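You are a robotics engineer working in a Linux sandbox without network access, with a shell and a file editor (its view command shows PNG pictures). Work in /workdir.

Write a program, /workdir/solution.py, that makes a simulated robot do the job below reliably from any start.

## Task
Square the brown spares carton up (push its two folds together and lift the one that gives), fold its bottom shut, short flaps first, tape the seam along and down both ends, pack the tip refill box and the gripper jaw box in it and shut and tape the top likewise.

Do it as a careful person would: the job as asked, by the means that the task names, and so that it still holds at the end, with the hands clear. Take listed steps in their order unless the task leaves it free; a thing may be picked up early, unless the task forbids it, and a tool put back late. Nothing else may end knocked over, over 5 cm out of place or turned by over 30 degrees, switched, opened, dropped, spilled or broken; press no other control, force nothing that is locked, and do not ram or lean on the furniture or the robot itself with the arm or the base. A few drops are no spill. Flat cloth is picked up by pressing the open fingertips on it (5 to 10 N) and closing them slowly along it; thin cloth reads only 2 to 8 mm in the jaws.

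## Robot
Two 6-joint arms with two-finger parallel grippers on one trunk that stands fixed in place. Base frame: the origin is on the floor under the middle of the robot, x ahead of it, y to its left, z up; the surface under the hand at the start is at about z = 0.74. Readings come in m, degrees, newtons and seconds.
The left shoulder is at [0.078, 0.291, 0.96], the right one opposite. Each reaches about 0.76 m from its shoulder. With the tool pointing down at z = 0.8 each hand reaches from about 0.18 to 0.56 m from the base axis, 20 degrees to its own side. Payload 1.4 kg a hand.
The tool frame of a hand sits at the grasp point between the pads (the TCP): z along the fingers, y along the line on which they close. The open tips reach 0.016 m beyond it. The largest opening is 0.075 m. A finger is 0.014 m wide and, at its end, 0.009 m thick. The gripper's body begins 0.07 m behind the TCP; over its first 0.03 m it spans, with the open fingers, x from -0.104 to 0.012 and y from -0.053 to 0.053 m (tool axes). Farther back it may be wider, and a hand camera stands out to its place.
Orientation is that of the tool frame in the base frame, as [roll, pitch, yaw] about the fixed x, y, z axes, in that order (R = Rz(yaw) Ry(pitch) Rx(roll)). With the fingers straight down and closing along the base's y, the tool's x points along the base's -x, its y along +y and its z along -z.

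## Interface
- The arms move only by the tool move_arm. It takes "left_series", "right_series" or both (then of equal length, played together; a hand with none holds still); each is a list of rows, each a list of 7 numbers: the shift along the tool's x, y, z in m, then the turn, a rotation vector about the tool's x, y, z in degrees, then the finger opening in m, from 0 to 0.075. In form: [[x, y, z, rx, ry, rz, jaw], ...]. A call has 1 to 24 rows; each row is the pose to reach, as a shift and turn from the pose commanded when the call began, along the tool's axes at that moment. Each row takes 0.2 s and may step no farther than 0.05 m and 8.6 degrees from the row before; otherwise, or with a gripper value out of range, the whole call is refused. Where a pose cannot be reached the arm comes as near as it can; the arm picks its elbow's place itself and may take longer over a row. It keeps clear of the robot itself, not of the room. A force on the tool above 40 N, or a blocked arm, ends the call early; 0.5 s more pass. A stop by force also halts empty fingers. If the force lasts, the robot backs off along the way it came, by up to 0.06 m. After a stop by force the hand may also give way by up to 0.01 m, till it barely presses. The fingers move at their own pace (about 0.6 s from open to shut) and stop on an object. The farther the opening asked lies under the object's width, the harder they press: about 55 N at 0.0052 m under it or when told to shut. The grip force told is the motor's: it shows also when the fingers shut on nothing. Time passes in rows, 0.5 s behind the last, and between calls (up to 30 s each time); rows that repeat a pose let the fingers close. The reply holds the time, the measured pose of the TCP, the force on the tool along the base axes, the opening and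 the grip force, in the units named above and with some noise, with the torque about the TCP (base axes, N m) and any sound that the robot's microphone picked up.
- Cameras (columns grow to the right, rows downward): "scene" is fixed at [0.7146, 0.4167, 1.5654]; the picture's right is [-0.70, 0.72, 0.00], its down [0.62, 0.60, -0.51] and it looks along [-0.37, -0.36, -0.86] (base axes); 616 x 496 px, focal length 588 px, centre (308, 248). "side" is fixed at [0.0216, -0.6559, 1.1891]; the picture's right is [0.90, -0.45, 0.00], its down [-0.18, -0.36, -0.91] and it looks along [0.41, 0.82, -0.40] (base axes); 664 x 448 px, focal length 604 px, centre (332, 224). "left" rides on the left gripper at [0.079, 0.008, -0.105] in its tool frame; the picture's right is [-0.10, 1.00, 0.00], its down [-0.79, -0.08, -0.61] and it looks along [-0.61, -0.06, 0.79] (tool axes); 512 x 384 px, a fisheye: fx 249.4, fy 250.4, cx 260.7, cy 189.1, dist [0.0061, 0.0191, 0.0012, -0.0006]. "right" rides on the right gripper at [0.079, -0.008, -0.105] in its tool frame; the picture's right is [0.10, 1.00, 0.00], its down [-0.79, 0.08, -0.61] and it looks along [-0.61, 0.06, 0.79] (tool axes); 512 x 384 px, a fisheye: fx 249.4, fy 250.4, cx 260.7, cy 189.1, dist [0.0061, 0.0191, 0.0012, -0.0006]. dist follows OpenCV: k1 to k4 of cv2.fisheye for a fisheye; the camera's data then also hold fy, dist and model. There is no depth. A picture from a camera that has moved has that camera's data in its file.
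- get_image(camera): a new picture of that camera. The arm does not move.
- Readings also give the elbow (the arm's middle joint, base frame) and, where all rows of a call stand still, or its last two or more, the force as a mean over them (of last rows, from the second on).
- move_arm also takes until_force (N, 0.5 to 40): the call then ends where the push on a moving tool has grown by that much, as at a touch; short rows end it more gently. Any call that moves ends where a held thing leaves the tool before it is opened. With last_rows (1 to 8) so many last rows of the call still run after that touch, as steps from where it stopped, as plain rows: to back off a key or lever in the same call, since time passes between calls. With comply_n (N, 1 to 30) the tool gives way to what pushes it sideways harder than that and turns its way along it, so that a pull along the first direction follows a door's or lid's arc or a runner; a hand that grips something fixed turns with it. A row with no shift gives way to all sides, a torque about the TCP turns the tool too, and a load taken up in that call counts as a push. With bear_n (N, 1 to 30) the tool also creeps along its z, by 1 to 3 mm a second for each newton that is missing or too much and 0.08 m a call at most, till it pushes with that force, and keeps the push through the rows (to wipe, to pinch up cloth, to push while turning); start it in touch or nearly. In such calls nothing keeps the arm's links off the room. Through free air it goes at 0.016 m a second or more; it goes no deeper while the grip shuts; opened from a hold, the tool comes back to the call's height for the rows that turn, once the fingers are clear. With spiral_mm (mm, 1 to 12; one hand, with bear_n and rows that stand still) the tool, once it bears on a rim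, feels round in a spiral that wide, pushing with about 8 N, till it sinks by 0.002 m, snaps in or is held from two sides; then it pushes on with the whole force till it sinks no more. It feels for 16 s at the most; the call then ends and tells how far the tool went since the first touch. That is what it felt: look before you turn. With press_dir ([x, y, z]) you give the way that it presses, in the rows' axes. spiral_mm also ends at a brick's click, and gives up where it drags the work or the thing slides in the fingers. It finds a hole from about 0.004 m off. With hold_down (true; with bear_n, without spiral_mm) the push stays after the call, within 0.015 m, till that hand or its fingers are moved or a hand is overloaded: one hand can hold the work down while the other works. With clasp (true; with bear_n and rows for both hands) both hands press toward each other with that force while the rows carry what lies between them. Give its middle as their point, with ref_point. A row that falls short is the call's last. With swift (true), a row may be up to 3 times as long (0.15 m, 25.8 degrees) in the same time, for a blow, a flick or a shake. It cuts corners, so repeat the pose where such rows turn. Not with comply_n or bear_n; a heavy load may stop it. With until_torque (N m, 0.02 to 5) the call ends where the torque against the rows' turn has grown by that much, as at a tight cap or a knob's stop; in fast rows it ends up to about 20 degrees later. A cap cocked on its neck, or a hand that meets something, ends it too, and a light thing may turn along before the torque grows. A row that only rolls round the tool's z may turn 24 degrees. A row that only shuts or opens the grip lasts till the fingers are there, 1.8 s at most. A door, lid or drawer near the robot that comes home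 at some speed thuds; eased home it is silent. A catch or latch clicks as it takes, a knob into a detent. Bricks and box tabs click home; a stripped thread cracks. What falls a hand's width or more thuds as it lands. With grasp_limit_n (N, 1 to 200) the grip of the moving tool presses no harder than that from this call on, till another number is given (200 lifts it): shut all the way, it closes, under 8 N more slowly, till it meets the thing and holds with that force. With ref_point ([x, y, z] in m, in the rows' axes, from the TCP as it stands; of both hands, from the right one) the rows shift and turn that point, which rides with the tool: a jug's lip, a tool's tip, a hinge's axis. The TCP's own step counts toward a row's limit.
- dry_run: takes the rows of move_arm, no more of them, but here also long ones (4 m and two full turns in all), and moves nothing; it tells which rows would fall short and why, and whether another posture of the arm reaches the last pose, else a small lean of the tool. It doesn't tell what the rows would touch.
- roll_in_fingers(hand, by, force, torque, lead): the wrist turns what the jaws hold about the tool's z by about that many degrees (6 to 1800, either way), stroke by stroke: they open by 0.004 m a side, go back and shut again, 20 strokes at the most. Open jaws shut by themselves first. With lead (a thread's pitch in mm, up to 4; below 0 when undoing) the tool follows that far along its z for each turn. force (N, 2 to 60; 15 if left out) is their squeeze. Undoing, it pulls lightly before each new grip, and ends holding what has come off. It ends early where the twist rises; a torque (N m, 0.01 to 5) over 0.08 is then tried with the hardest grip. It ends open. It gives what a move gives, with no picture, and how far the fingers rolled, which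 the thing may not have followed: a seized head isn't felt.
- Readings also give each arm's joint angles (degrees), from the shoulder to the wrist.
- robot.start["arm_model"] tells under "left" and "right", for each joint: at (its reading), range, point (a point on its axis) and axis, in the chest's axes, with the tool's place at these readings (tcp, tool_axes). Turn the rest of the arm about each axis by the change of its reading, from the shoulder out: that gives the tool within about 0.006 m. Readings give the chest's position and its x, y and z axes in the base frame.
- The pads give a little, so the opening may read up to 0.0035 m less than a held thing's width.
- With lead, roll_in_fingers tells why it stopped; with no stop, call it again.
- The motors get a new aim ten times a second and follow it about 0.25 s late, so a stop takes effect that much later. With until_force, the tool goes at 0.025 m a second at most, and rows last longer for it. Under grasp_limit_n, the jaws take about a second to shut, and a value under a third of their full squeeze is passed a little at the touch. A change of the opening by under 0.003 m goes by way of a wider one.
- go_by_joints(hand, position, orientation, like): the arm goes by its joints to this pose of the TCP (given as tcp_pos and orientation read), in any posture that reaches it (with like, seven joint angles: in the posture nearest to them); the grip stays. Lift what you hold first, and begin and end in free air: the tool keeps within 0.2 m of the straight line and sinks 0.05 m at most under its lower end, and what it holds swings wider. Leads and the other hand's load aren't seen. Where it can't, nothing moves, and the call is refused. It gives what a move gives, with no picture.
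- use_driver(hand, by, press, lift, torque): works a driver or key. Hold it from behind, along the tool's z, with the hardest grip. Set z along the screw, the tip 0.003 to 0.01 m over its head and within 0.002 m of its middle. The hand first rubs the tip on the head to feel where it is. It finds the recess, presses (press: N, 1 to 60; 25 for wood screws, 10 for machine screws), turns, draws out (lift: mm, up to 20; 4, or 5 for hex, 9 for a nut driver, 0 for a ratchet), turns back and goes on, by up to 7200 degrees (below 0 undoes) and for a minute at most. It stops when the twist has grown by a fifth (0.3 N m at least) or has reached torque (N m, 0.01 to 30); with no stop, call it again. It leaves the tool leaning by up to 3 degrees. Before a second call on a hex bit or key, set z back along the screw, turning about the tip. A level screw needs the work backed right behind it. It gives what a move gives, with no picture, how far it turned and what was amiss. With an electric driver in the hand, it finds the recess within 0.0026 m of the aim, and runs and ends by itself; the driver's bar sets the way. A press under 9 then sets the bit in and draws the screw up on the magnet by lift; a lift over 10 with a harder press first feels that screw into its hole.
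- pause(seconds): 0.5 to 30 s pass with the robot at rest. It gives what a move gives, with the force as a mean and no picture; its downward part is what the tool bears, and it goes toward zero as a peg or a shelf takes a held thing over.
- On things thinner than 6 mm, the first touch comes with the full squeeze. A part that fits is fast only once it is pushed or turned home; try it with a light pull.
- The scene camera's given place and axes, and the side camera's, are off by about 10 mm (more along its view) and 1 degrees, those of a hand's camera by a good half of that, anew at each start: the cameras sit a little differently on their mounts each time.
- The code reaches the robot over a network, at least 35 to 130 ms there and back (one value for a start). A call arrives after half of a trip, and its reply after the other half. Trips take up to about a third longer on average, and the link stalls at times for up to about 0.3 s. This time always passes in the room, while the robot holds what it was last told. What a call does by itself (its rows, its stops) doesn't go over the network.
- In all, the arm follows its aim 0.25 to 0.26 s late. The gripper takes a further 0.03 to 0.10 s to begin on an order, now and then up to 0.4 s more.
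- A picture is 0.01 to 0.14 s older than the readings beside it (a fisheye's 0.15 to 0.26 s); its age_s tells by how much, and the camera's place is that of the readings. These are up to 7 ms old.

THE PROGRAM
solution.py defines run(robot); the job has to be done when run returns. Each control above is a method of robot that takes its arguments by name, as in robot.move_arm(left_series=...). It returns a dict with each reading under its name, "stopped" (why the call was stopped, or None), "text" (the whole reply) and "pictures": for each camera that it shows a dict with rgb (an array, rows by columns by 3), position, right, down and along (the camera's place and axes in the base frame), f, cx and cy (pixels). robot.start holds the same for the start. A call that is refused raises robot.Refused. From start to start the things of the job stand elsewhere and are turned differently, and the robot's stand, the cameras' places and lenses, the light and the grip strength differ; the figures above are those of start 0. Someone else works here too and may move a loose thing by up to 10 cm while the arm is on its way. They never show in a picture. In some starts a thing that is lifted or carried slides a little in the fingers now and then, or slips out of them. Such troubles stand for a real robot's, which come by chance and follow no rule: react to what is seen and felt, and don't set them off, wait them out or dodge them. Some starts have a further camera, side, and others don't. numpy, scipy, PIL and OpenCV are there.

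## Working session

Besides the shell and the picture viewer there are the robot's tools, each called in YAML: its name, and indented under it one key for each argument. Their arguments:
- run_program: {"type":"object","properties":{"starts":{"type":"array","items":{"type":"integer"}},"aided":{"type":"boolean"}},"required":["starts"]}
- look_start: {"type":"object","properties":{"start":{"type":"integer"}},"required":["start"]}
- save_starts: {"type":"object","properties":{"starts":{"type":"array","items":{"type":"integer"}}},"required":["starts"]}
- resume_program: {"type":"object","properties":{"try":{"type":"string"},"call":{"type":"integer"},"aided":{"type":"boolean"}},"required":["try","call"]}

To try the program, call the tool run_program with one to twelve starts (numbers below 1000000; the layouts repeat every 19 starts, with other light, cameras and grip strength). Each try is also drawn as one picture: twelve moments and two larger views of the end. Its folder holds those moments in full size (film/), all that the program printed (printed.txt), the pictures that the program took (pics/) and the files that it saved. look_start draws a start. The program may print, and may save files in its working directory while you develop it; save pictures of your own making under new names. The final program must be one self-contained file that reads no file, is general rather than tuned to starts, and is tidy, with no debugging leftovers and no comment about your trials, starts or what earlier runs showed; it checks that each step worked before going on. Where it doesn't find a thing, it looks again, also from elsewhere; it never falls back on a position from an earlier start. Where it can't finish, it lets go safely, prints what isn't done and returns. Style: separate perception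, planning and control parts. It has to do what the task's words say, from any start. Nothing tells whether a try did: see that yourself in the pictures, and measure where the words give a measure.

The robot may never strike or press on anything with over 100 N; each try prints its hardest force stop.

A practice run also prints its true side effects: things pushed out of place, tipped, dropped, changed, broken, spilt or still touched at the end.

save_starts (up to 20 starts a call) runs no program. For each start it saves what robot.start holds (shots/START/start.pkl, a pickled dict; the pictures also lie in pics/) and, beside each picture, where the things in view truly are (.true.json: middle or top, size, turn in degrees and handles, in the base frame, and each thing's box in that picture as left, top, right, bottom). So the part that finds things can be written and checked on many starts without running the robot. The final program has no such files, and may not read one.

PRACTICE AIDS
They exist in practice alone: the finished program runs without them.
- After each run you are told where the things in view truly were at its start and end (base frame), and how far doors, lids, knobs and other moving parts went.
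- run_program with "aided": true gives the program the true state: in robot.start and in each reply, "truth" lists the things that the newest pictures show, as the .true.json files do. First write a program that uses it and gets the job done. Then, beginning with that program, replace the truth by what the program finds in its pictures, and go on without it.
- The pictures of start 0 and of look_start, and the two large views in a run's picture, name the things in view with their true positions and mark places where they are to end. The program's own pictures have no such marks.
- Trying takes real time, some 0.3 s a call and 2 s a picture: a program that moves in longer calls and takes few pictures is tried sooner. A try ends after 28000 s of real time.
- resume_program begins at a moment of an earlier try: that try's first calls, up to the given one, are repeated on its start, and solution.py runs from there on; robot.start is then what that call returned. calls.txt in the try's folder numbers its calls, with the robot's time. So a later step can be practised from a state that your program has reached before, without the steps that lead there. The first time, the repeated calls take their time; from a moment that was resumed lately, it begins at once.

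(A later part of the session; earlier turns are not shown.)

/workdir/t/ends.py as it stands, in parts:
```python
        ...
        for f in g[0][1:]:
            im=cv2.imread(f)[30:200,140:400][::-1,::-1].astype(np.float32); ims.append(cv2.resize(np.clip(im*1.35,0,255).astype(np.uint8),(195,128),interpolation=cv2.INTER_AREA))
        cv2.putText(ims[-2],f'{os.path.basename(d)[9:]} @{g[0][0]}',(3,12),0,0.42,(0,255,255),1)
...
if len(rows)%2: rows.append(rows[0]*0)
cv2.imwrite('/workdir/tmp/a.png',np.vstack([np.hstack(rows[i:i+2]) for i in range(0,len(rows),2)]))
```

View /workdir/tmp/a.png

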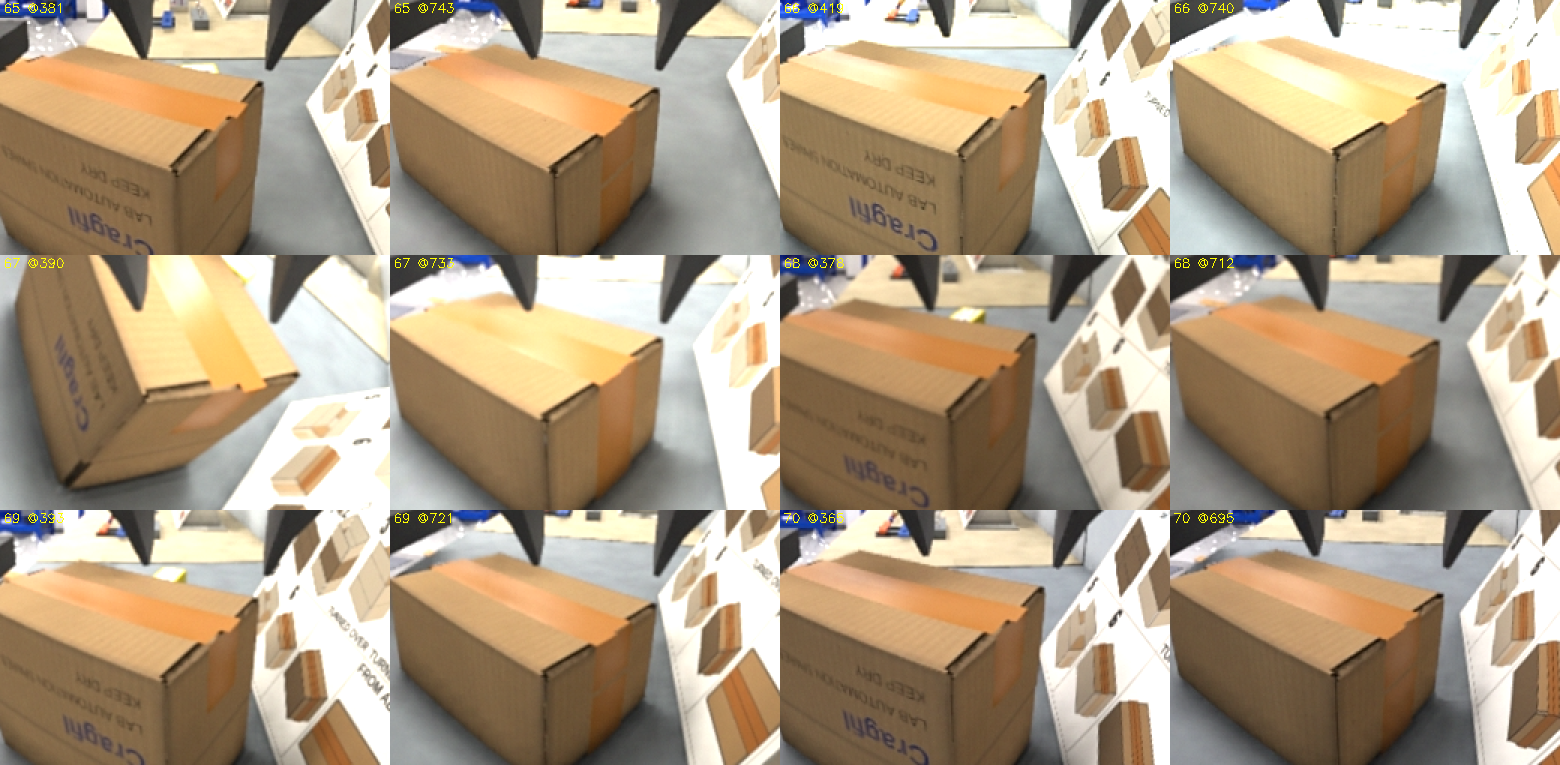

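run_program:
  starts: [71,72,73,74,75,76,77]

```text
start 71: the program ran to its end; ended at 1219 s after 694 calls; force stops 0; side effects: none; picture: runs/087_start71/film.png
truly, at the start (base frame, m): brown spares carton middle [0.472, 0.131, 0.742], turned -85.0 degrees; tip refill box middle [0.474, 0.351, 0.761], turned -91.0 degrees; brown spares carton inside top [0.427, 0.127, 0.813], turned -85.0 degrees; gripper jaw box middle [0.618, -0.192, 0.758], turned -130.0 degrees; blue tape gun middle [0.33, -0.279, 0.769], turned -82.0 degrees
truly, at the end (base frame, m): brown spares carton middle [0.463, 0.033, 0.792], turned -33.0 degrees; tip refill box middle [0.379, -0.049, 0.768], turned -31.0 degrees; brown spares carton inside top [0.424, -0.028, 0.748], turned -33.0 degrees; gripper jaw box middle [0.43, 0.004, 0.765], turned -34.0 degrees; blue tape gun middle [0.336, -0.281, 0.769], turned -81.0 degrees; brown spares carton back top flap middle [0.407, -0.06, 0.843], turned to 90.2 degrees (shut 90.0, open 0.0); brown spares carton back wall middle [0.388, -0.09, 0.792], turned to 91.5 degrees (shut 90.0, open 0.0); brown spares carton right top flap middle [0.485, -0.068, 0.836], turned to 95.0 degrees (shut 90.0, open 0.0); brown spares carton left top flap middle [0.366, 0.011, 0.839], turned to 90.0 degrees (shut 90.0, open 0.0); brown spares carton left wall middle [0.335, 0.029, 0.792], turned to 88.5 degrees (shut 90.0, open 0.0); brown spares carton right wall middle [0.515, -0.086, 0.792], turned to 88.5 degrees (shut 90.0, open 0.0); brown spares carton front top flap middle [0.443, 0.003, 0.843], turned to 90.3 degrees (shut 90.0, open 0.0); brown spares carton back bottom flap middle [0.407, -0.06, 0.742], turned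 to 90.0 degrees (shut 90.0, open 0.0); brown spares carton right bottom flap middle [0.485, -0.068, 0.745], turned to 89.7 degrees (shut 90.0, open 0.0); brown spares carton left bottom flap middle [0.366, 0.011, 0.745], turned to 89.7 degrees (shut 90.0, open 0.0); brown spares carton front bottom flap middle [0.443, 0.003, 0.742], turned to 90.0 degrees (shut 90.0, open 0.0)
truly, parts that move: brown spares carton left wall turns from 90 (shut) to 0 (open) degrees: 2 at the start, 2 to 135 on the way, 88.5 at the end; brown spares carton left bottom flap turns from 90 (shut) to 0 (open) degrees: 0 at the start, 0 to 160.2 on the way, 89.7 at the end; brown spares carton left top flap turns from 90 (shut) to 0 (open) degrees: 0 at the start, -46.7 to 133.5 on the way, 90 at the end; brown spares carton front bottom flap turns from 90 (shut) to 0 (open) degrees: 0 at the start, 0 to 90.6 on the way, 90 at the end; brown spares carton front top flap turns from 90 (shut) to 0 (open) degrees: 0 at the start, -1.3 to 90.4 on the way, 90.3 at the end; brown spares carton back wall turns from 90 (shut) to 0 (open) degrees: 178 at the start, 45 to 178 on the way, 91.5 at the end; brown spares carton back bottom flap turns from 90 (shut) to 0 (open) degrees: 0 at the start, -1.4 to 90.5 on the way, 90 at the end; brown spares carton back top flap turns from 90 (shut) to 0 (open) degrees: 0 at the start, -0.9 to 90.4 on the way, 90.2 at the end
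The carton is packed, shut and taped.

start 72: the program ran to its end; ended at 1198 s after 682 calls; force stops 0; side effects: none; picture: runs/087_start72/film.png
truly, at the start (base frame, m): brown spares carton middle [0.402, 0.006, 0.742], turned -119.0 degrees; tip refill box middle [0.595, 0.313, 0.761], turned 46.0 degrees; brown spares carton inside top [0.363, 0.028, 0.813], turned -119.0 degrees; gripper jaw box middle [0.467, -0.464, 0.758], turned -60.0 degrees; brown spares carton right wall middle [0.316, -0.147, 0.744], turned to 2.0 degrees (shut 90.0, open 0.0); brown spares carton back wall middle [0.334, -0.116, 0.751], turned to 178.0 degrees (shut 90.0, open 0.0); brown spares carton right bottom flap middle [0.245, -0.107, 0.744], turned to -0.0 degrees (shut 90.0, open 0.0); brown spares carton back bottom flap middle [0.258, -0.074, 0.751], turned to 0.0 degrees (shut 90.0, open 0.0); brown spares carton right top flap middle [0.389, -0.187, 0.744], turned to -0.0 degrees (shut 90.0, open 0.0); brown spares carton back top flap middle [0.409, -0.158, 0.751], turned to 0.0 degrees (shut 90.0, open 0.0); brown spares carton front bottom flap middle [0.327, 0.048, 0.742], turned to 0.0 degrees (shut 90.0, open 0.0); brown spares carton front top flap middle [0.477, -0.036, 0.742], turned to 0.0 degrees (shut 90.0, open 0.0); brown spares carton left wall middle [0.419, 0.037, 0.748], turned to 2.0 degrees (shut 90.0, open 0.0); brown spares carton left bottom flap middle [0.347, 0.077, 0.748], turned to 0.0 degrees (shut 90.0, open 0.0); brown spares carton left top flap middle [0.491, -0.004, 0.748], turned to 0.0 degrees (shut 90.0, open 0.0); blue tape gun middle [0.28, -0.429, 0.769], turned -82.0 degrees
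truly, at the end (base frame, m): brown spares carton middle [0.475, 0.034, 0.792], turned -32.0 degrees; tip refill box middle [0.39, -0.049, 0.768], turned -32.0 degrees; brown spares carton inside top [0.437, -0.027, 0.748], turned -32.0 degrees; gripper jaw box middle [0.436, 0.008, 0.765], turned 150.0 degrees; blue tape gun middle [0.282, -0.43, 0.769], turned -80.0 degrees; brown spares carton back top flap middle [0.42, -0.06, 0.843], turned to 90.0 degrees (shut 90.0, open 0.0); brown spares carton back wall middle [0.401, -0.09, 0.792], turned to 91.5 degrees (shut 90.0, open 0.0); brown spares carton left top flap middle [0.378, 0.011, 0.839], turned to 90.0 degrees (shut 90.0, open 0.0); brown spares carton right top flap middle [0.498, -0.067, 0.836], turned to 95.5 degrees (shut 90.0, open 0.0); brown spares carton left wall middle [0.348, 0.029, 0.792], turned to 88.5 degrees (shut 90.0, open 0.0); brown spares carton front top flap middle [0.456, 0.003, 0.843], turned to 90.3 degrees (shut 90.0, open 0.0); brown spares carton right wall middle [0.528, -0.085, 0.792], turned to 88.5 degrees (shut 90.0, open 0.0); brown spares carton back bottom flap middle [0.42, -0.06, 0.742], turned to 90.0 degrees (shut 90.0, open 0.0); brown spares carton left bottom flap middle [0.378, 0.011, 0.745], turned to 89.7 degrees (shut 90.0, open 0.0)
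truly, parts that move: brown spares carton right wall turns from 90 (shut) to 0 (open) degrees: 2 at the start, 2 to 135 on the way, 88.5 at the end; brown spares carton back wall turns from 90 (shut) to 0 (open) degrees: 178 at the start, 45 to 178 on the way, 91.5 at the end; brown spares carton right bottom flap turns from 90 (shut) to 0 (open) degrees: -0 at the start, -0 to 160.5 on the way, 89.7 at the end; brown spares carton back bottom flap turns from 90 (shut) to 0 (open) degrees: 0 at the start, -0.5 to 90.5 on the way, 90 at the end; brown spares carton right top flap turns from 90 (shut) to 0 (open) degrees: -0 at the start, -40.8 to 160.7 on the way, 95.5 at the end; brown spares carton back top flap turns from 90 (shut) to 0 (open) degrees: 0 at the start, -0.9 to 90.3 on the way, 90 at the end; brown spares carton front bottom flap turns from 90 (shut) to 0 (open) degrees: 0 at the start, -2 to 90.5 on the way, 90.1 at the end; brown spares carton front top flap turns from 90 (shut) to 0 (open) degrees: 0 at the start, -1.6 to 90.4 on the way, 90.3 at the end
The carton is packed, shut and taped.

start 73: the program ran to its end; ended at 1283 s after 736 calls; force stops 0; side effects: none; picture: runs/087_start73/film.png
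truly, at the start (base frame, m): brown spares carton middle [0.405, 0.023, 0.742], turned -82.0 degrees; tip refill box middle [0.435, 0.225, 0.761], turned 155.0 degrees; brown spares carton inside top [0.361, 0.017, 0.814], turned -82.0 degrees; gripper jaw box middle [0.622, -0.292, 0.758], turned 169.0 degrees; blue tape gun middle [0.38, -0.379, 0.769], turned -82.0 degrees; brown spares carton right bottom flap middle [0.347, -0.162, 0.744], turned to -0.0 degrees (shut 90.0, open 0.0); brown spares carton right wall middle [0.429, -0.151, 0.744], turned to 2.0 degrees (shut 90.0, open 0.0); brown spares carton back bottom flap middle [0.338, -0.127, 0.75], turned to 0.0 degrees (shut 90.0, open 0.0)
truly, at the end (base frame, m): brown spares carton middle [0.455, 0.026, 0.792], turned -33.0 degrees; tip refill box middle [0.374, -0.058, 0.768], turned 147.0 degrees; brown spares carton inside top [0.415, -0.033, 0.748], turned -33.0 degrees; gripper jaw box middle [0.419, -0.007, 0.765], turned -29.0 degrees; blue tape gun middle [0.379, -0.381, 0.769], turned -85.0 degrees; brown spares carton back top flap middle [0.398, -0.066, 0.843], turned to 89.9 degrees (shut 90.0, open 0.0); brown spares carton back wall middle [0.379, -0.095, 0.792], turned to 91.5 degrees (shut 90.0, open 0.0); brown spares carton right top flap middle [0.476, -0.074, 0.836], turned to 95.0 degrees (shut 90.0, open 0.0); brown spares carton left top flap middle [0.358, 0.005, 0.839], turned to 90.0 degrees (shut 90.0, open 0.0); brown spares carton left wall middle [0.328, 0.024, 0.792], turned to 88.5 degrees (shut 90.0, open 0.0); brown spares carton front top flap middle [0.435, -0.003, 0.843], turned to 90.3 degrees (shut 90.0, open 0.0); brown spares carton right wall middle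 [0.506, -0.093, 0.792], turned to 88.5 degrees (shut 90.0, open 0.0); brown spares carton back bottom flap middle [0.398, -0.066, 0.742], turned to 90.0 degrees (shut 90.0, open 0.0); brown spares carton left bottom flap middle [0.358, 0.005, 0.745], turned to 89.7 degrees (shut 90.0, open 0.0); brown spares carton front bottom flap middle [0.435, -0.003, 0.742], turned to 90.0 degrees (shut 90.0, open 0.0)
truly, parts that move: brown spares carton right bottom flap turns from 90 (shut) to 0 (open) degrees: -0 at the start, -0 to 160.1 on the way, 89.7 at the end; brown spares carton right wall turns from 90 (shut) to 0 (open) degrees: 2 at the start, 2 to 135 on the way, 88.5 at the end; brown spares carton back bottom flap turns from 90 (shut) to 0 (open) degrees: 0 at the start, -1.2 to 90.5 on the way, 90 at the end; brown spares carton left wall turns from 90 (shut) to 0 (open) degrees: 2 at the start, 2 to 135 on the way, 88.5 at the end; brown spares carton left bottom flap turns from 90 (shut) to 0 (open) degrees: 0 at the start, 0 to 160.3 on the way, 89.7 at the end; brown spares carton left top flap turns from 90 (shut) to 0 (open) degrees: 0 at the start, -39.8 to 133.6 on the way, 90 at the end; brown spares carton front bottom flap turns from 90 (shut) to 0 (open) degrees: 0 at the start, -1.5 to 90.6 on the way, 90 at the end; brown spares carton front top flap turns from 90 (shut) to 0 (open) degrees: 0 at the start, -1.8 to 90.4 on the way, 90.3 at the end
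The carton is packed, shut and taped.

start 74: the program ran to its end; ended at 1292 s after 712 calls; force stops 0; side effects: none; picture: runs/087_start74/film.png
truly, at the start (base frame, m): brown spares carton middle [0.353, 0.042, 0.742], turned -84.0 degrees; tip refill box middle [0.336, 0.296, 0.761], turned -126.0 degrees; brown spares carton inside top [0.309, 0.037, 0.813], turned -84.0 degrees; gripper jaw box middle [0.613, -0.287, 0.758], turned -9.0 degrees; blue tape gun middle [0.33, -0.379, 0.769], turned -82.0 degrees; brown spares carton right bottom flap middle [0.291, -0.141, 0.744], turned to -0.0 degrees (shut 90.0, open 0.0); brown spares carton right wall middle [0.373, -0.132, 0.744], turned to 2.0 degrees (shut 90.0, open 0.0)
truly, at the end (base frame, m): brown spares carton middle [0.46, 0.013, 0.792], turned -35.0 degrees; tip refill box middle [0.376, -0.068, 0.768], turned 145.0 degrees; brown spares carton inside top [0.419, -0.045, 0.748], turned -35.0 degrees; gripper jaw box middle [0.422, -0.017, 0.765], turned 146.0 degrees; blue tape gun middle [0.334, -0.379, 0.769], turned -81.0 degrees; brown spares carton back top flap middle [0.401, -0.077, 0.843], turned to 90.3 degrees (shut 90.0, open 0.0); brown spares carton back wall middle [0.381, -0.106, 0.792], turned to 91.6 degrees (shut 90.0, open 0.0); brown spares carton right top flap middle [0.478, -0.088, 0.836], turned to 95.4 degrees (shut 90.0, open 0.0); brown spares carton left top flap middle [0.362, -0.005, 0.839], turned to 90.0 degrees (shut 90.0, open 0.0); brown spares carton left wall middle [0.333, 0.014, 0.792], turned to 88.4 degrees (shut 90.0, open 0.0); brown spares carton right wall middle [0.508, -0.108, 0.792], turned to 88.4 degrees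 (shut 90.0, open 0.0); brown spares carton front top flap middle [0.439, -0.016, 0.843], turned to 90.4 degrees (shut 90.0, open 0.0); brown spares carton back bottom flap middle [0.401, -0.077, 0.742], turned to 90.0 degrees (shut 90.0, open 0.0); brown spares carton left bottom flap middle [0.362, -0.005, 0.745], turned to 89.7 degrees (shut 90.0, open 0.0); brown spares carton front bottom flap middle [0.439, -0.016, 0.742], turned to 90.0 degrees (shut 90.0, open 0.0)
truly, parts that move: brown spares carton right bottom flap turns from 90 (shut) to 0 (open) degrees: -0 at the start, -0 to 160.5 on the way, 89.7 at the end; brown spares carton right wall turns from 90 (shut) to 0 (open) degrees: 2 at the start, 2 to 135 on the way, 88.4 at the end; brown spares carton left wall turns from 90 (shut) to 0 (open) degrees: 2 at the start, 2 to 135 on the way, 88.4 at the end; brown spares carton left bottom flap turns from 90 (shut) to 0 (open) degrees: 0 at the start, 0 to 159.9 on the way, 89.7 at the end; brown spares carton left top flap turns from 90 (shut) to 0 (open) degrees: 0 at the start, -42.5 to 133.5 on the way, 90 at the end; brown spares carton front bottom flap turns from 90 (shut) to 0 (open) degrees: 0 at the start, -1.1 to 90.5 on the way, 90 at the end; brown spares carton front top flap turns from 90 (shut) to 0 (open) degrees: 0 at the start, -1.5 to 90.5 on the way, 90.4 at the end; brown spares carton back wall turns from 90 (shut) to 0 (open) degrees: 178 at the start, 45 to 178 on the way, 91.6 at the end
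The carton is packed, shut and taped.

start 75: the program ran to its end; ended at 1240 s after 703 calls; force stops 0; side effects: none; picture: runs/087_start75/film.png
truly, at the start (base frame, m): brown spares carton middle [0.398, -0.006, 0.742], turned -100.0 degrees; tip refill box middle [0.478, 0.353, 0.761], turned 61.0 degrees; brown spares carton inside top [0.354, 0.002, 0.814], turned -100.0 degrees; gripper jaw box middle [0.51, -0.376, 0.758], turned -88.0 degrees; brown spares carton back wall middle [0.375, -0.144, 0.75], turned to 178.0 degrees (shut 90.0, open 0.0); brown spares carton back bottom flap middle [0.29, -0.129, 0.75], turned to 0.0 degrees (shut 90.0, open 0.0); brown spares carton back top flap middle [0.46, -0.158, 0.75], turned to 0.0 degrees (shut 90.0, open 0.0); blue tape gun middle [0.33, -0.329, 0.769], turned -82.0 degrees; brown spares carton front bottom flap middle [0.313, 0.009, 0.742], turned to 0.0 degrees (shut 90.0, open 0.0); brown spares carton left wall middle [0.404, 0.029, 0.749], turned to 2.0 degrees (shut 90.0, open 0.0); brown spares carton front top flap middle [0.484, -0.02, 0.742], turned to 0.0 degrees (shut 90.0, open 0.0); brown spares carton left bottom flap middle [0.323, 0.043, 0.749], turned to 0.0 degrees (shut 90.0, open 0.0); brown spares carton left top flap middle [0.486, 0.015, 0.749], turned to 0.0 degrees (shut 90.0, open 0.0); leaflet middle [0.65, -0.005, 0.873], turned -99.0 degrees
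truly, at the end (base frame, m): brown spares carton middle [0.449, 0.019, 0.792], turned -38.0 degrees; tip refill box middle [0.361, -0.058, 0.768], turned -37.0 degrees; brown spares carton inside top [0.406, -0.037, 0.748], turned -38.0 degrees; gripper jaw box middle [0.41, -0.009, 0.765], turned 140.0 degrees; blue tape gun middle [0.333, -0.335, 0.769], turned -83.0 degrees; brown spares carton back top flap middle [0.386, -0.068, 0.843], turned to 90.3 degrees (shut 90.0, open 0.0); brown spares carton back wall middle [0.365, -0.097, 0.792], turned to 91.6 degrees (shut 90.0, open 0.0); brown spares carton right top flap middle [0.463, -0.083, 0.836], turned to 95.0 degrees (shut 90.0, open 0.0); brown spares carton left top flap middle [0.351, 0.005, 0.839], turned to 90.0 degrees (shut 90.0, open 0.0); brown spares carton left wall middle [0.322, 0.026, 0.792], turned to 88.4 degrees (shut 90.0, open 0.0); brown spares carton right wall middle [0.492, -0.104, 0.792], turned to 88.4 degrees (shut 90.0, open 0.0); brown spares carton front top flap middle [0.428, -0.009, 0.843], turned to 90.4 degrees (shut 90.0, open 0.0); brown spares carton back bottom flap middle [0.386, -0.068, 0.742], turned to 90.0 degrees (shut 90.0, open 0.0); brown spares carton left bottom flap middle [0.351, 0.005, 0.745], turned to 89.7 degrees (shut 90.0, open 0.0); brown spares carton front bottom flap middle [0.428, -0.009, 0.742], turned to 90.0 degrees (shut 90.0, open 0.0)
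truly, parts that move: brown spares carton back wall turns from 90 (shut) to 0 (open) degrees: 178 at the start, 45 to 178 on the way, 91.6 at the end; brown spares carton back bottom flap turns from 90 (shut) to 0 (open) degrees: 0 at the start, -1.4 to 90.5 on the way, 90 at the end; brown spares carton back top flap turns from 90 (shut) to 0 (open) degrees: 0 at the start, -0.2 to 90.6 on the way, 90.3 at the end; brown spares carton front bottom flap turns from 90 (shut) to 0 (open) degrees: 0 at the start, 0 to 90.5 on the way, 90 at the end; brown spares carton left wall turns from 90 (shut) to 0 (open) degrees: 2 at the start, 2 to 135 on the way, 88.4 at the end; brown spares carton front top flap turns from 90 (shut) to 0 (open) degrees: 0 at the start, -1.6 to 90.5 on the way, 90.4 at the end; brown spares carton left bottom flap turns from 90 (shut) to 0 (open) degrees: 0 at the start, 0 to 159.8 on the way, 89.7 at the end; brown spares carton left top flap turns from 90 (shut) to 0 (open) degrees: 0 at the start, -49.5 to 133.5 on the way, 90 at the end
The carton is packed, shut and taped.

start 76: the program ran to its end; ended at 1249 s after 719 calls; force stops 0; side effects: none; picture: runs/087_start76/film.png
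truly, at the start (base frame, m): brown spares carton middle [0.37, 0.056, 0.742], turned -118.0 degrees; tip refill box middle [0.371, 0.332, 0.761], turned 128.0 degrees; brown spares carton inside top [0.331, 0.076, 0.814], turned -118.0 degrees; gripper jaw box middle [0.51, -0.242, 0.758], turned 130.0 degrees; blue tape gun middle [0.33, -0.329, 0.769], turned -82.0 degrees; brown spares carton left bottom flap middle [0.314, 0.125, 0.748], turned to 0.0 degrees (shut 90.0, open 0.0); brown spares carton front bottom flap middle [0.294, 0.096, 0.742], turned to 0.0 degrees (shut 90.0, open 0.0); brown spares carton left wall middle [0.387, 0.087, 0.748], turned to 2.0 degrees (shut 90.0, open 0.0); brown spares carton left top flap middle [0.46, 0.049, 0.748], turned to 0.0 degrees (shut 90.0, open 0.0); brown spares carton front top flap middle [0.447, 0.016, 0.742], turned to 0.0 degrees (shut 90.0, open 0.0); brown spares carton back bottom flap middle [0.229, -0.028, 0.75], turned to 0.0 degrees (shut 90.0, open 0.0); brown spares carton back wall middle [0.305, -0.068, 0.75], turned to 178.0 degrees (shut 90.0, open 0.0); brown spares carton right top flap middle [0.362, -0.137, 0.744], turned to -0.0 degrees (shut 90.0, open 0.0); brown spares carton right bottom flap middle [0.216, -0.061, 0.744], turned to -0.0 degrees (shut 90.0, open 0.0); brown spares carton right wall middle [0.289, -0.099, 0.744], turned to 2.0 degrees (shut 90.0, open 0.0); brown spares carton back top flap middle [0.382, -0.108, 0.75], turned to 0.0 degrees (shut 90.0, open 0.0)
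truly, at the end (base frame, m): brown spares carton middle [0.46, 0.026, 0.792], turned -33.0 degrees; tip refill box middle [0.379, -0.056, 0.768], turned 147.0 degrees; brown spares carton inside top [0.421, -0.034, 0.748], turned -33.0 degrees; gripper jaw box middle [0.421, 0.003, 0.765], turned -32.0 degrees; blue tape gun middle [0.332, -0.339, 0.769], turned -84.0 degrees; brown spares carton back top flap middle [0.405, -0.067, 0.843], turned to 90.3 degrees (shut 90.0, open 0.0); brown spares carton back wall middle [0.385, -0.097, 0.792], turned to 91.5 degrees (shut 90.0, open 0.0); brown spares carton right top flap middle [0.482, -0.075, 0.836], turned to 95.0 degrees (shut 90.0, open 0.0); brown spares carton left top flap middle [0.363, 0.004, 0.839], turned to 90.0 degrees (shut 90.0, open 0.0); brown spares carton left wall middle [0.333, 0.023, 0.792], turned to 88.5 degrees (shut 90.0, open 0.0); brown spares carton front top flap middle [0.441, -0.004, 0.843], turned to 90.3 degrees (shut 90.0, open 0.0); brown spares carton right wall middle [0.512, -0.093, 0.792], turned to 88.5 degrees (shut 90.0, open 0.0); brown spares carton left bottom flap middle [0.363, 0.004, 0.745], turned to 89.7 degrees (shut 90.0, open 0.0); brown spares carton front bottom flap middle [0.441, -0.004, 0.742], turned to 90.0 degrees (shut 90.0, open 0.0)
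truly, parts that move: brown spares carton left bottom flap turns from 90 (shut) to 0 (open) degrees: 0 at the start, 0 to 160.1 on the way, 89.7 at the end; brown spares carton front bottom flap turns from 90 (shut) to 0 (open) degrees: 0 at the start, 0 to 90.5 on the way, 90 at the end; brown spares carton left wall turns from 90 (shut) to 0 (open) degrees: 2 at the start, 2 to 135 on the way, 88.5 at the end; brown spares carton left top flap turns from 90 (shut) to 0 (open) degrees: 0 at the start, -38.9 to 133.5 on the way, 90 at the end; brown spares carton front top flap turns from 90 (shut) to 0 (open) degrees: 0 at the start, -1.9 to 90.5 on the way, 90.3 at the end; brown spares carton back bottom flap turns from 90 (shut) to 0 (open) degrees: 0 at the start, -1.2 to 90.5 on the way, 90 at the end; brown spares carton back wall turns from 90 (shut) to 0 (open) degrees: 178 at the start, 45 to 178 on the way, 91.5 at the end; brown spares carton right top flap turns from 90 (shut) to 0 (open) degrees: -0 at the start, -44 to 160 on the way, 95 at the end
The carton is packed, shut and taped.

start 77: the program ran to its end; ended at 1231 s after 684 calls; force stops 0; side effects: none; picture: runs/087_start77/film.png
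truly, at the start (base frame, m): brown spares carton middle [0.455, 0.088, 0.742], turned -106.0 degrees; tip refill box middle [0.516, 0.347, 0.761], turned 1.0 degrees; brown spares carton inside top [0.412, 0.1, 0.813], turned -106.0 degrees; gripper jaw box middle [0.578, -0.242, 0.758], turned -132.0 degrees; blue tape gun middle [0.38, -0.329, 0.769], turned -82.0 degrees; brown spares carton right wall middle [0.407, -0.081, 0.744], turned to 2.0 degrees (shut 90.0, open 0.0); brown spares carton right bottom flap middle [0.328, -0.058, 0.744], turned to -0.0 degrees (shut 90.0, open 0.0); brown spares carton right top flap middle [0.486, -0.103, 0.744], turned to -0.0 degrees (shut 90.0, open 0.0)
truly, at the end (base frame, m): brown spares carton middle [0.467, 0.032, 0.792], turned -32.0 degrees; tip refill box middle [0.384, -0.046, 0.768], turned -33.0 degrees; brown spares carton inside top [0.429, -0.028, 0.748], turned -32.0 degrees; gripper jaw box middle [0.426, 0.003, 0.765], turned -33.0 degrees; blue tape gun middle [0.377, -0.333, 0.769], turned -84.0 degrees; brown spares carton back top flap middle [0.413, -0.061, 0.843], turned to 90.3 degrees (shut 90.0, open 0.0); brown spares carton back wall middle [0.394, -0.091, 0.792], turned to 91.6 degrees (shut 90.0, open 0.0); brown spares carton right top flap middle [0.49, -0.068, 0.836], turned to 95.1 degrees (shut 90.0, open 0.0); brown spares carton left top flap middle [0.371, 0.009, 0.839], turned to 90.0 degrees (shut 90.0, open 0.0); brown spares carton left wall middle [0.34, 0.028, 0.792], turned to 88.4 degrees (shut 90.0, open 0.0); brown spares carton front top flap middle [0.448, 0.002, 0.843], turned to 90.3 degrees (shut 90.0, open 0.0); brown spares carton back bottom flap middle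 [0.413, -0.061, 0.742], turned to 90.0 degrees (shut 90.0, open 0.0); brown spares carton right wall middle [0.521, -0.087, 0.792], turned to 88.4 degrees (shut 90.0, open 0.0); brown spares carton left bottom flap middle [0.371, 0.009, 0.745], turned to 89.7 degrees (shut 90.0, open 0.0); brown spares carton front bottom flap middle [0.448, 0.002, 0.742], turned to 90.0 degrees (shut 90.0, open 0.0)
truly, parts that move: brown spares carton right wall turns from 90 (shut) to 0 (open) degrees: 2 at the start, 2 to 135 on the way, 88.4 at the end; brown spares carton right bottom flap turns from 90 (shut) to 0 (open) degrees: -0 at the start, -0 to 160.4 on the way, 89.7 at the end; brown spares carton right top flap turns from 90 (shut) to 0 (open) degrees: -0 at the start, -38.1 to 160.4 on the way, 95.1 at the end; brown spares carton left bottom flap turns from 90 (shut) to 0 (open) degrees: 0 at the start, 0 to 160.2 on the way, 89.7 at the end; brown spares carton left wall turns from 90 (shut) to 0 (open) degrees: 2 at the start, 2 to 135 on the way, 88.4 at the end; brown spares carton front bottom flap turns from 90 (shut) to 0 (open) degrees: 0 at the start, 0 to 90.7 on the way, 90 at the end; brown spares carton left top flap turns from 90 (shut) to 0 (open) degrees: 0 at the start, -44.9 to 133.6 on the way, 90 at the end; brown spares carton front top flap turns from 90 (shut) to 0 (open) degrees: 0 at the start, -0.9 to 90.5 on the way, 90.3 at the end
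The carton is packed, shut and taped.
```

```bash
cd /workdir && export OMP_NUM_THREADS=1 && sed -e 's/(195,128)/(260,170)/' -e 's/1\.35/1.45/' -e 's/np.vstack(\[np.hstack(rows\[i:i+2\]) for i in range(0,len(rows),2)\])/np.vstack(rows)/' -e '/if len(rows)%2/d' t/ends.py > t/ends_b.py && python3 t/ends_b.py 087
```

```text
087_start71 [[381], [723]]
087_start72 [[361], [712]]
087_start73 [[421], [764]]
087_start74 [[390], [739]]
087_start75 [[405], [731]]
087_start76 [[401], [748]]
087_start77 [[355], [713]]
```

View /workdir/tmp/a.png

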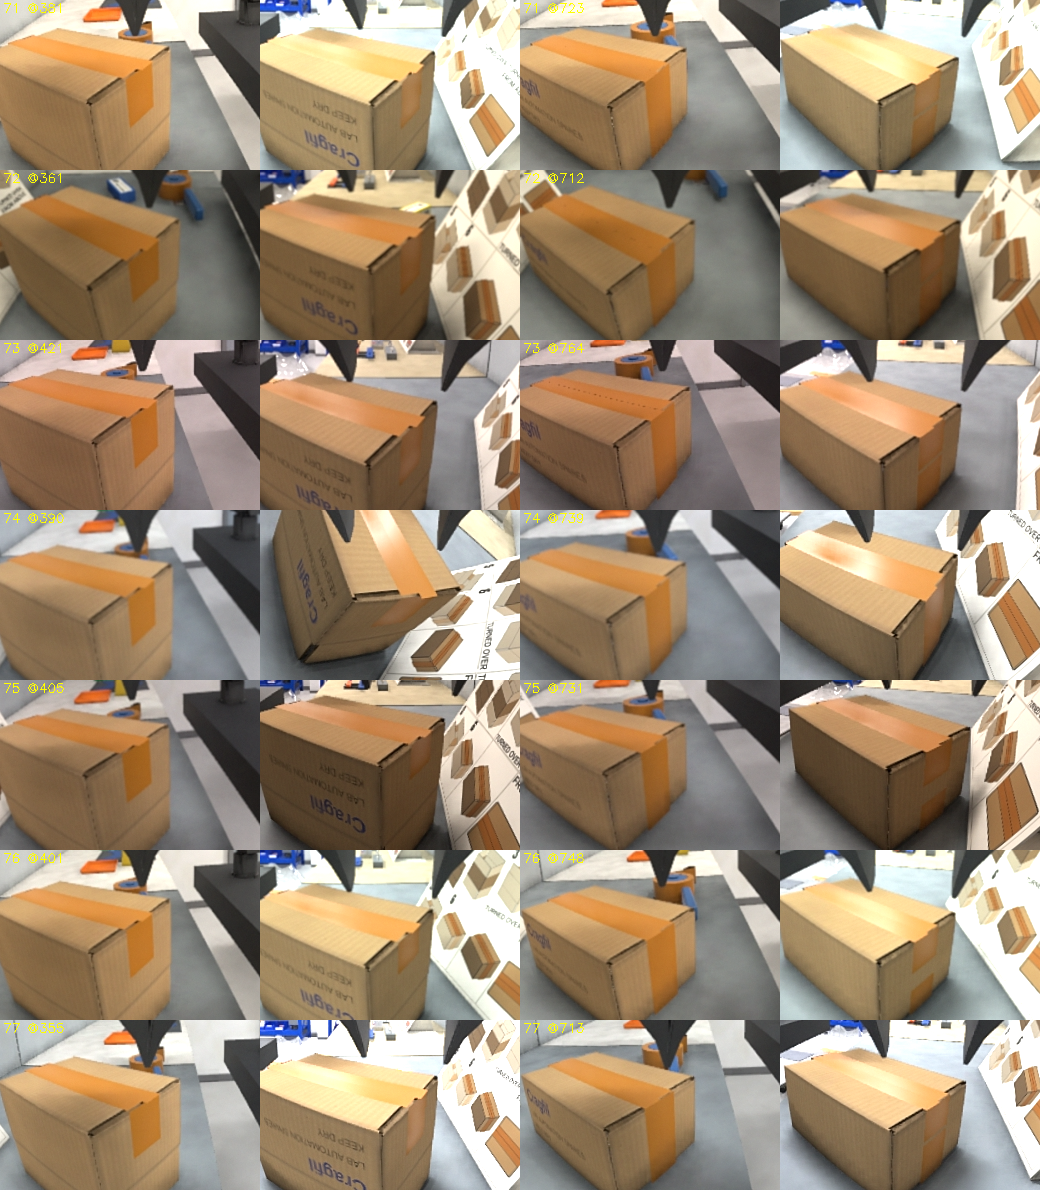

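```bash
cd /workdir; grep -n -i -E "tail" solution.py | head -60
```

```text
(no output)
```

```bash
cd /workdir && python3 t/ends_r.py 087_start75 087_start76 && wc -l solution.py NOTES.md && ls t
```

```text
087_start75 [[405], [731]]
087_start76 [[401], [748]]
  2658 solution.py
    67 NOTES.md
  2725 total
a.py
boxes.py
cal.py
dry.py
dry2.py
dry3.py
ends.py
ends_b.py
ends_r.py
env.py
f1.py
f2.py
g1.py
g2.py
hold.py
lay.py
mock.py
p1.py
p2.py
p3.py
q25.py
q26.py
q27.py
q28.py
q29.py
q30.py
q31.py
q32.py
reach.py
roll.py
sheet.py
station.py
tapef.py
trace.py
unroll.py
```

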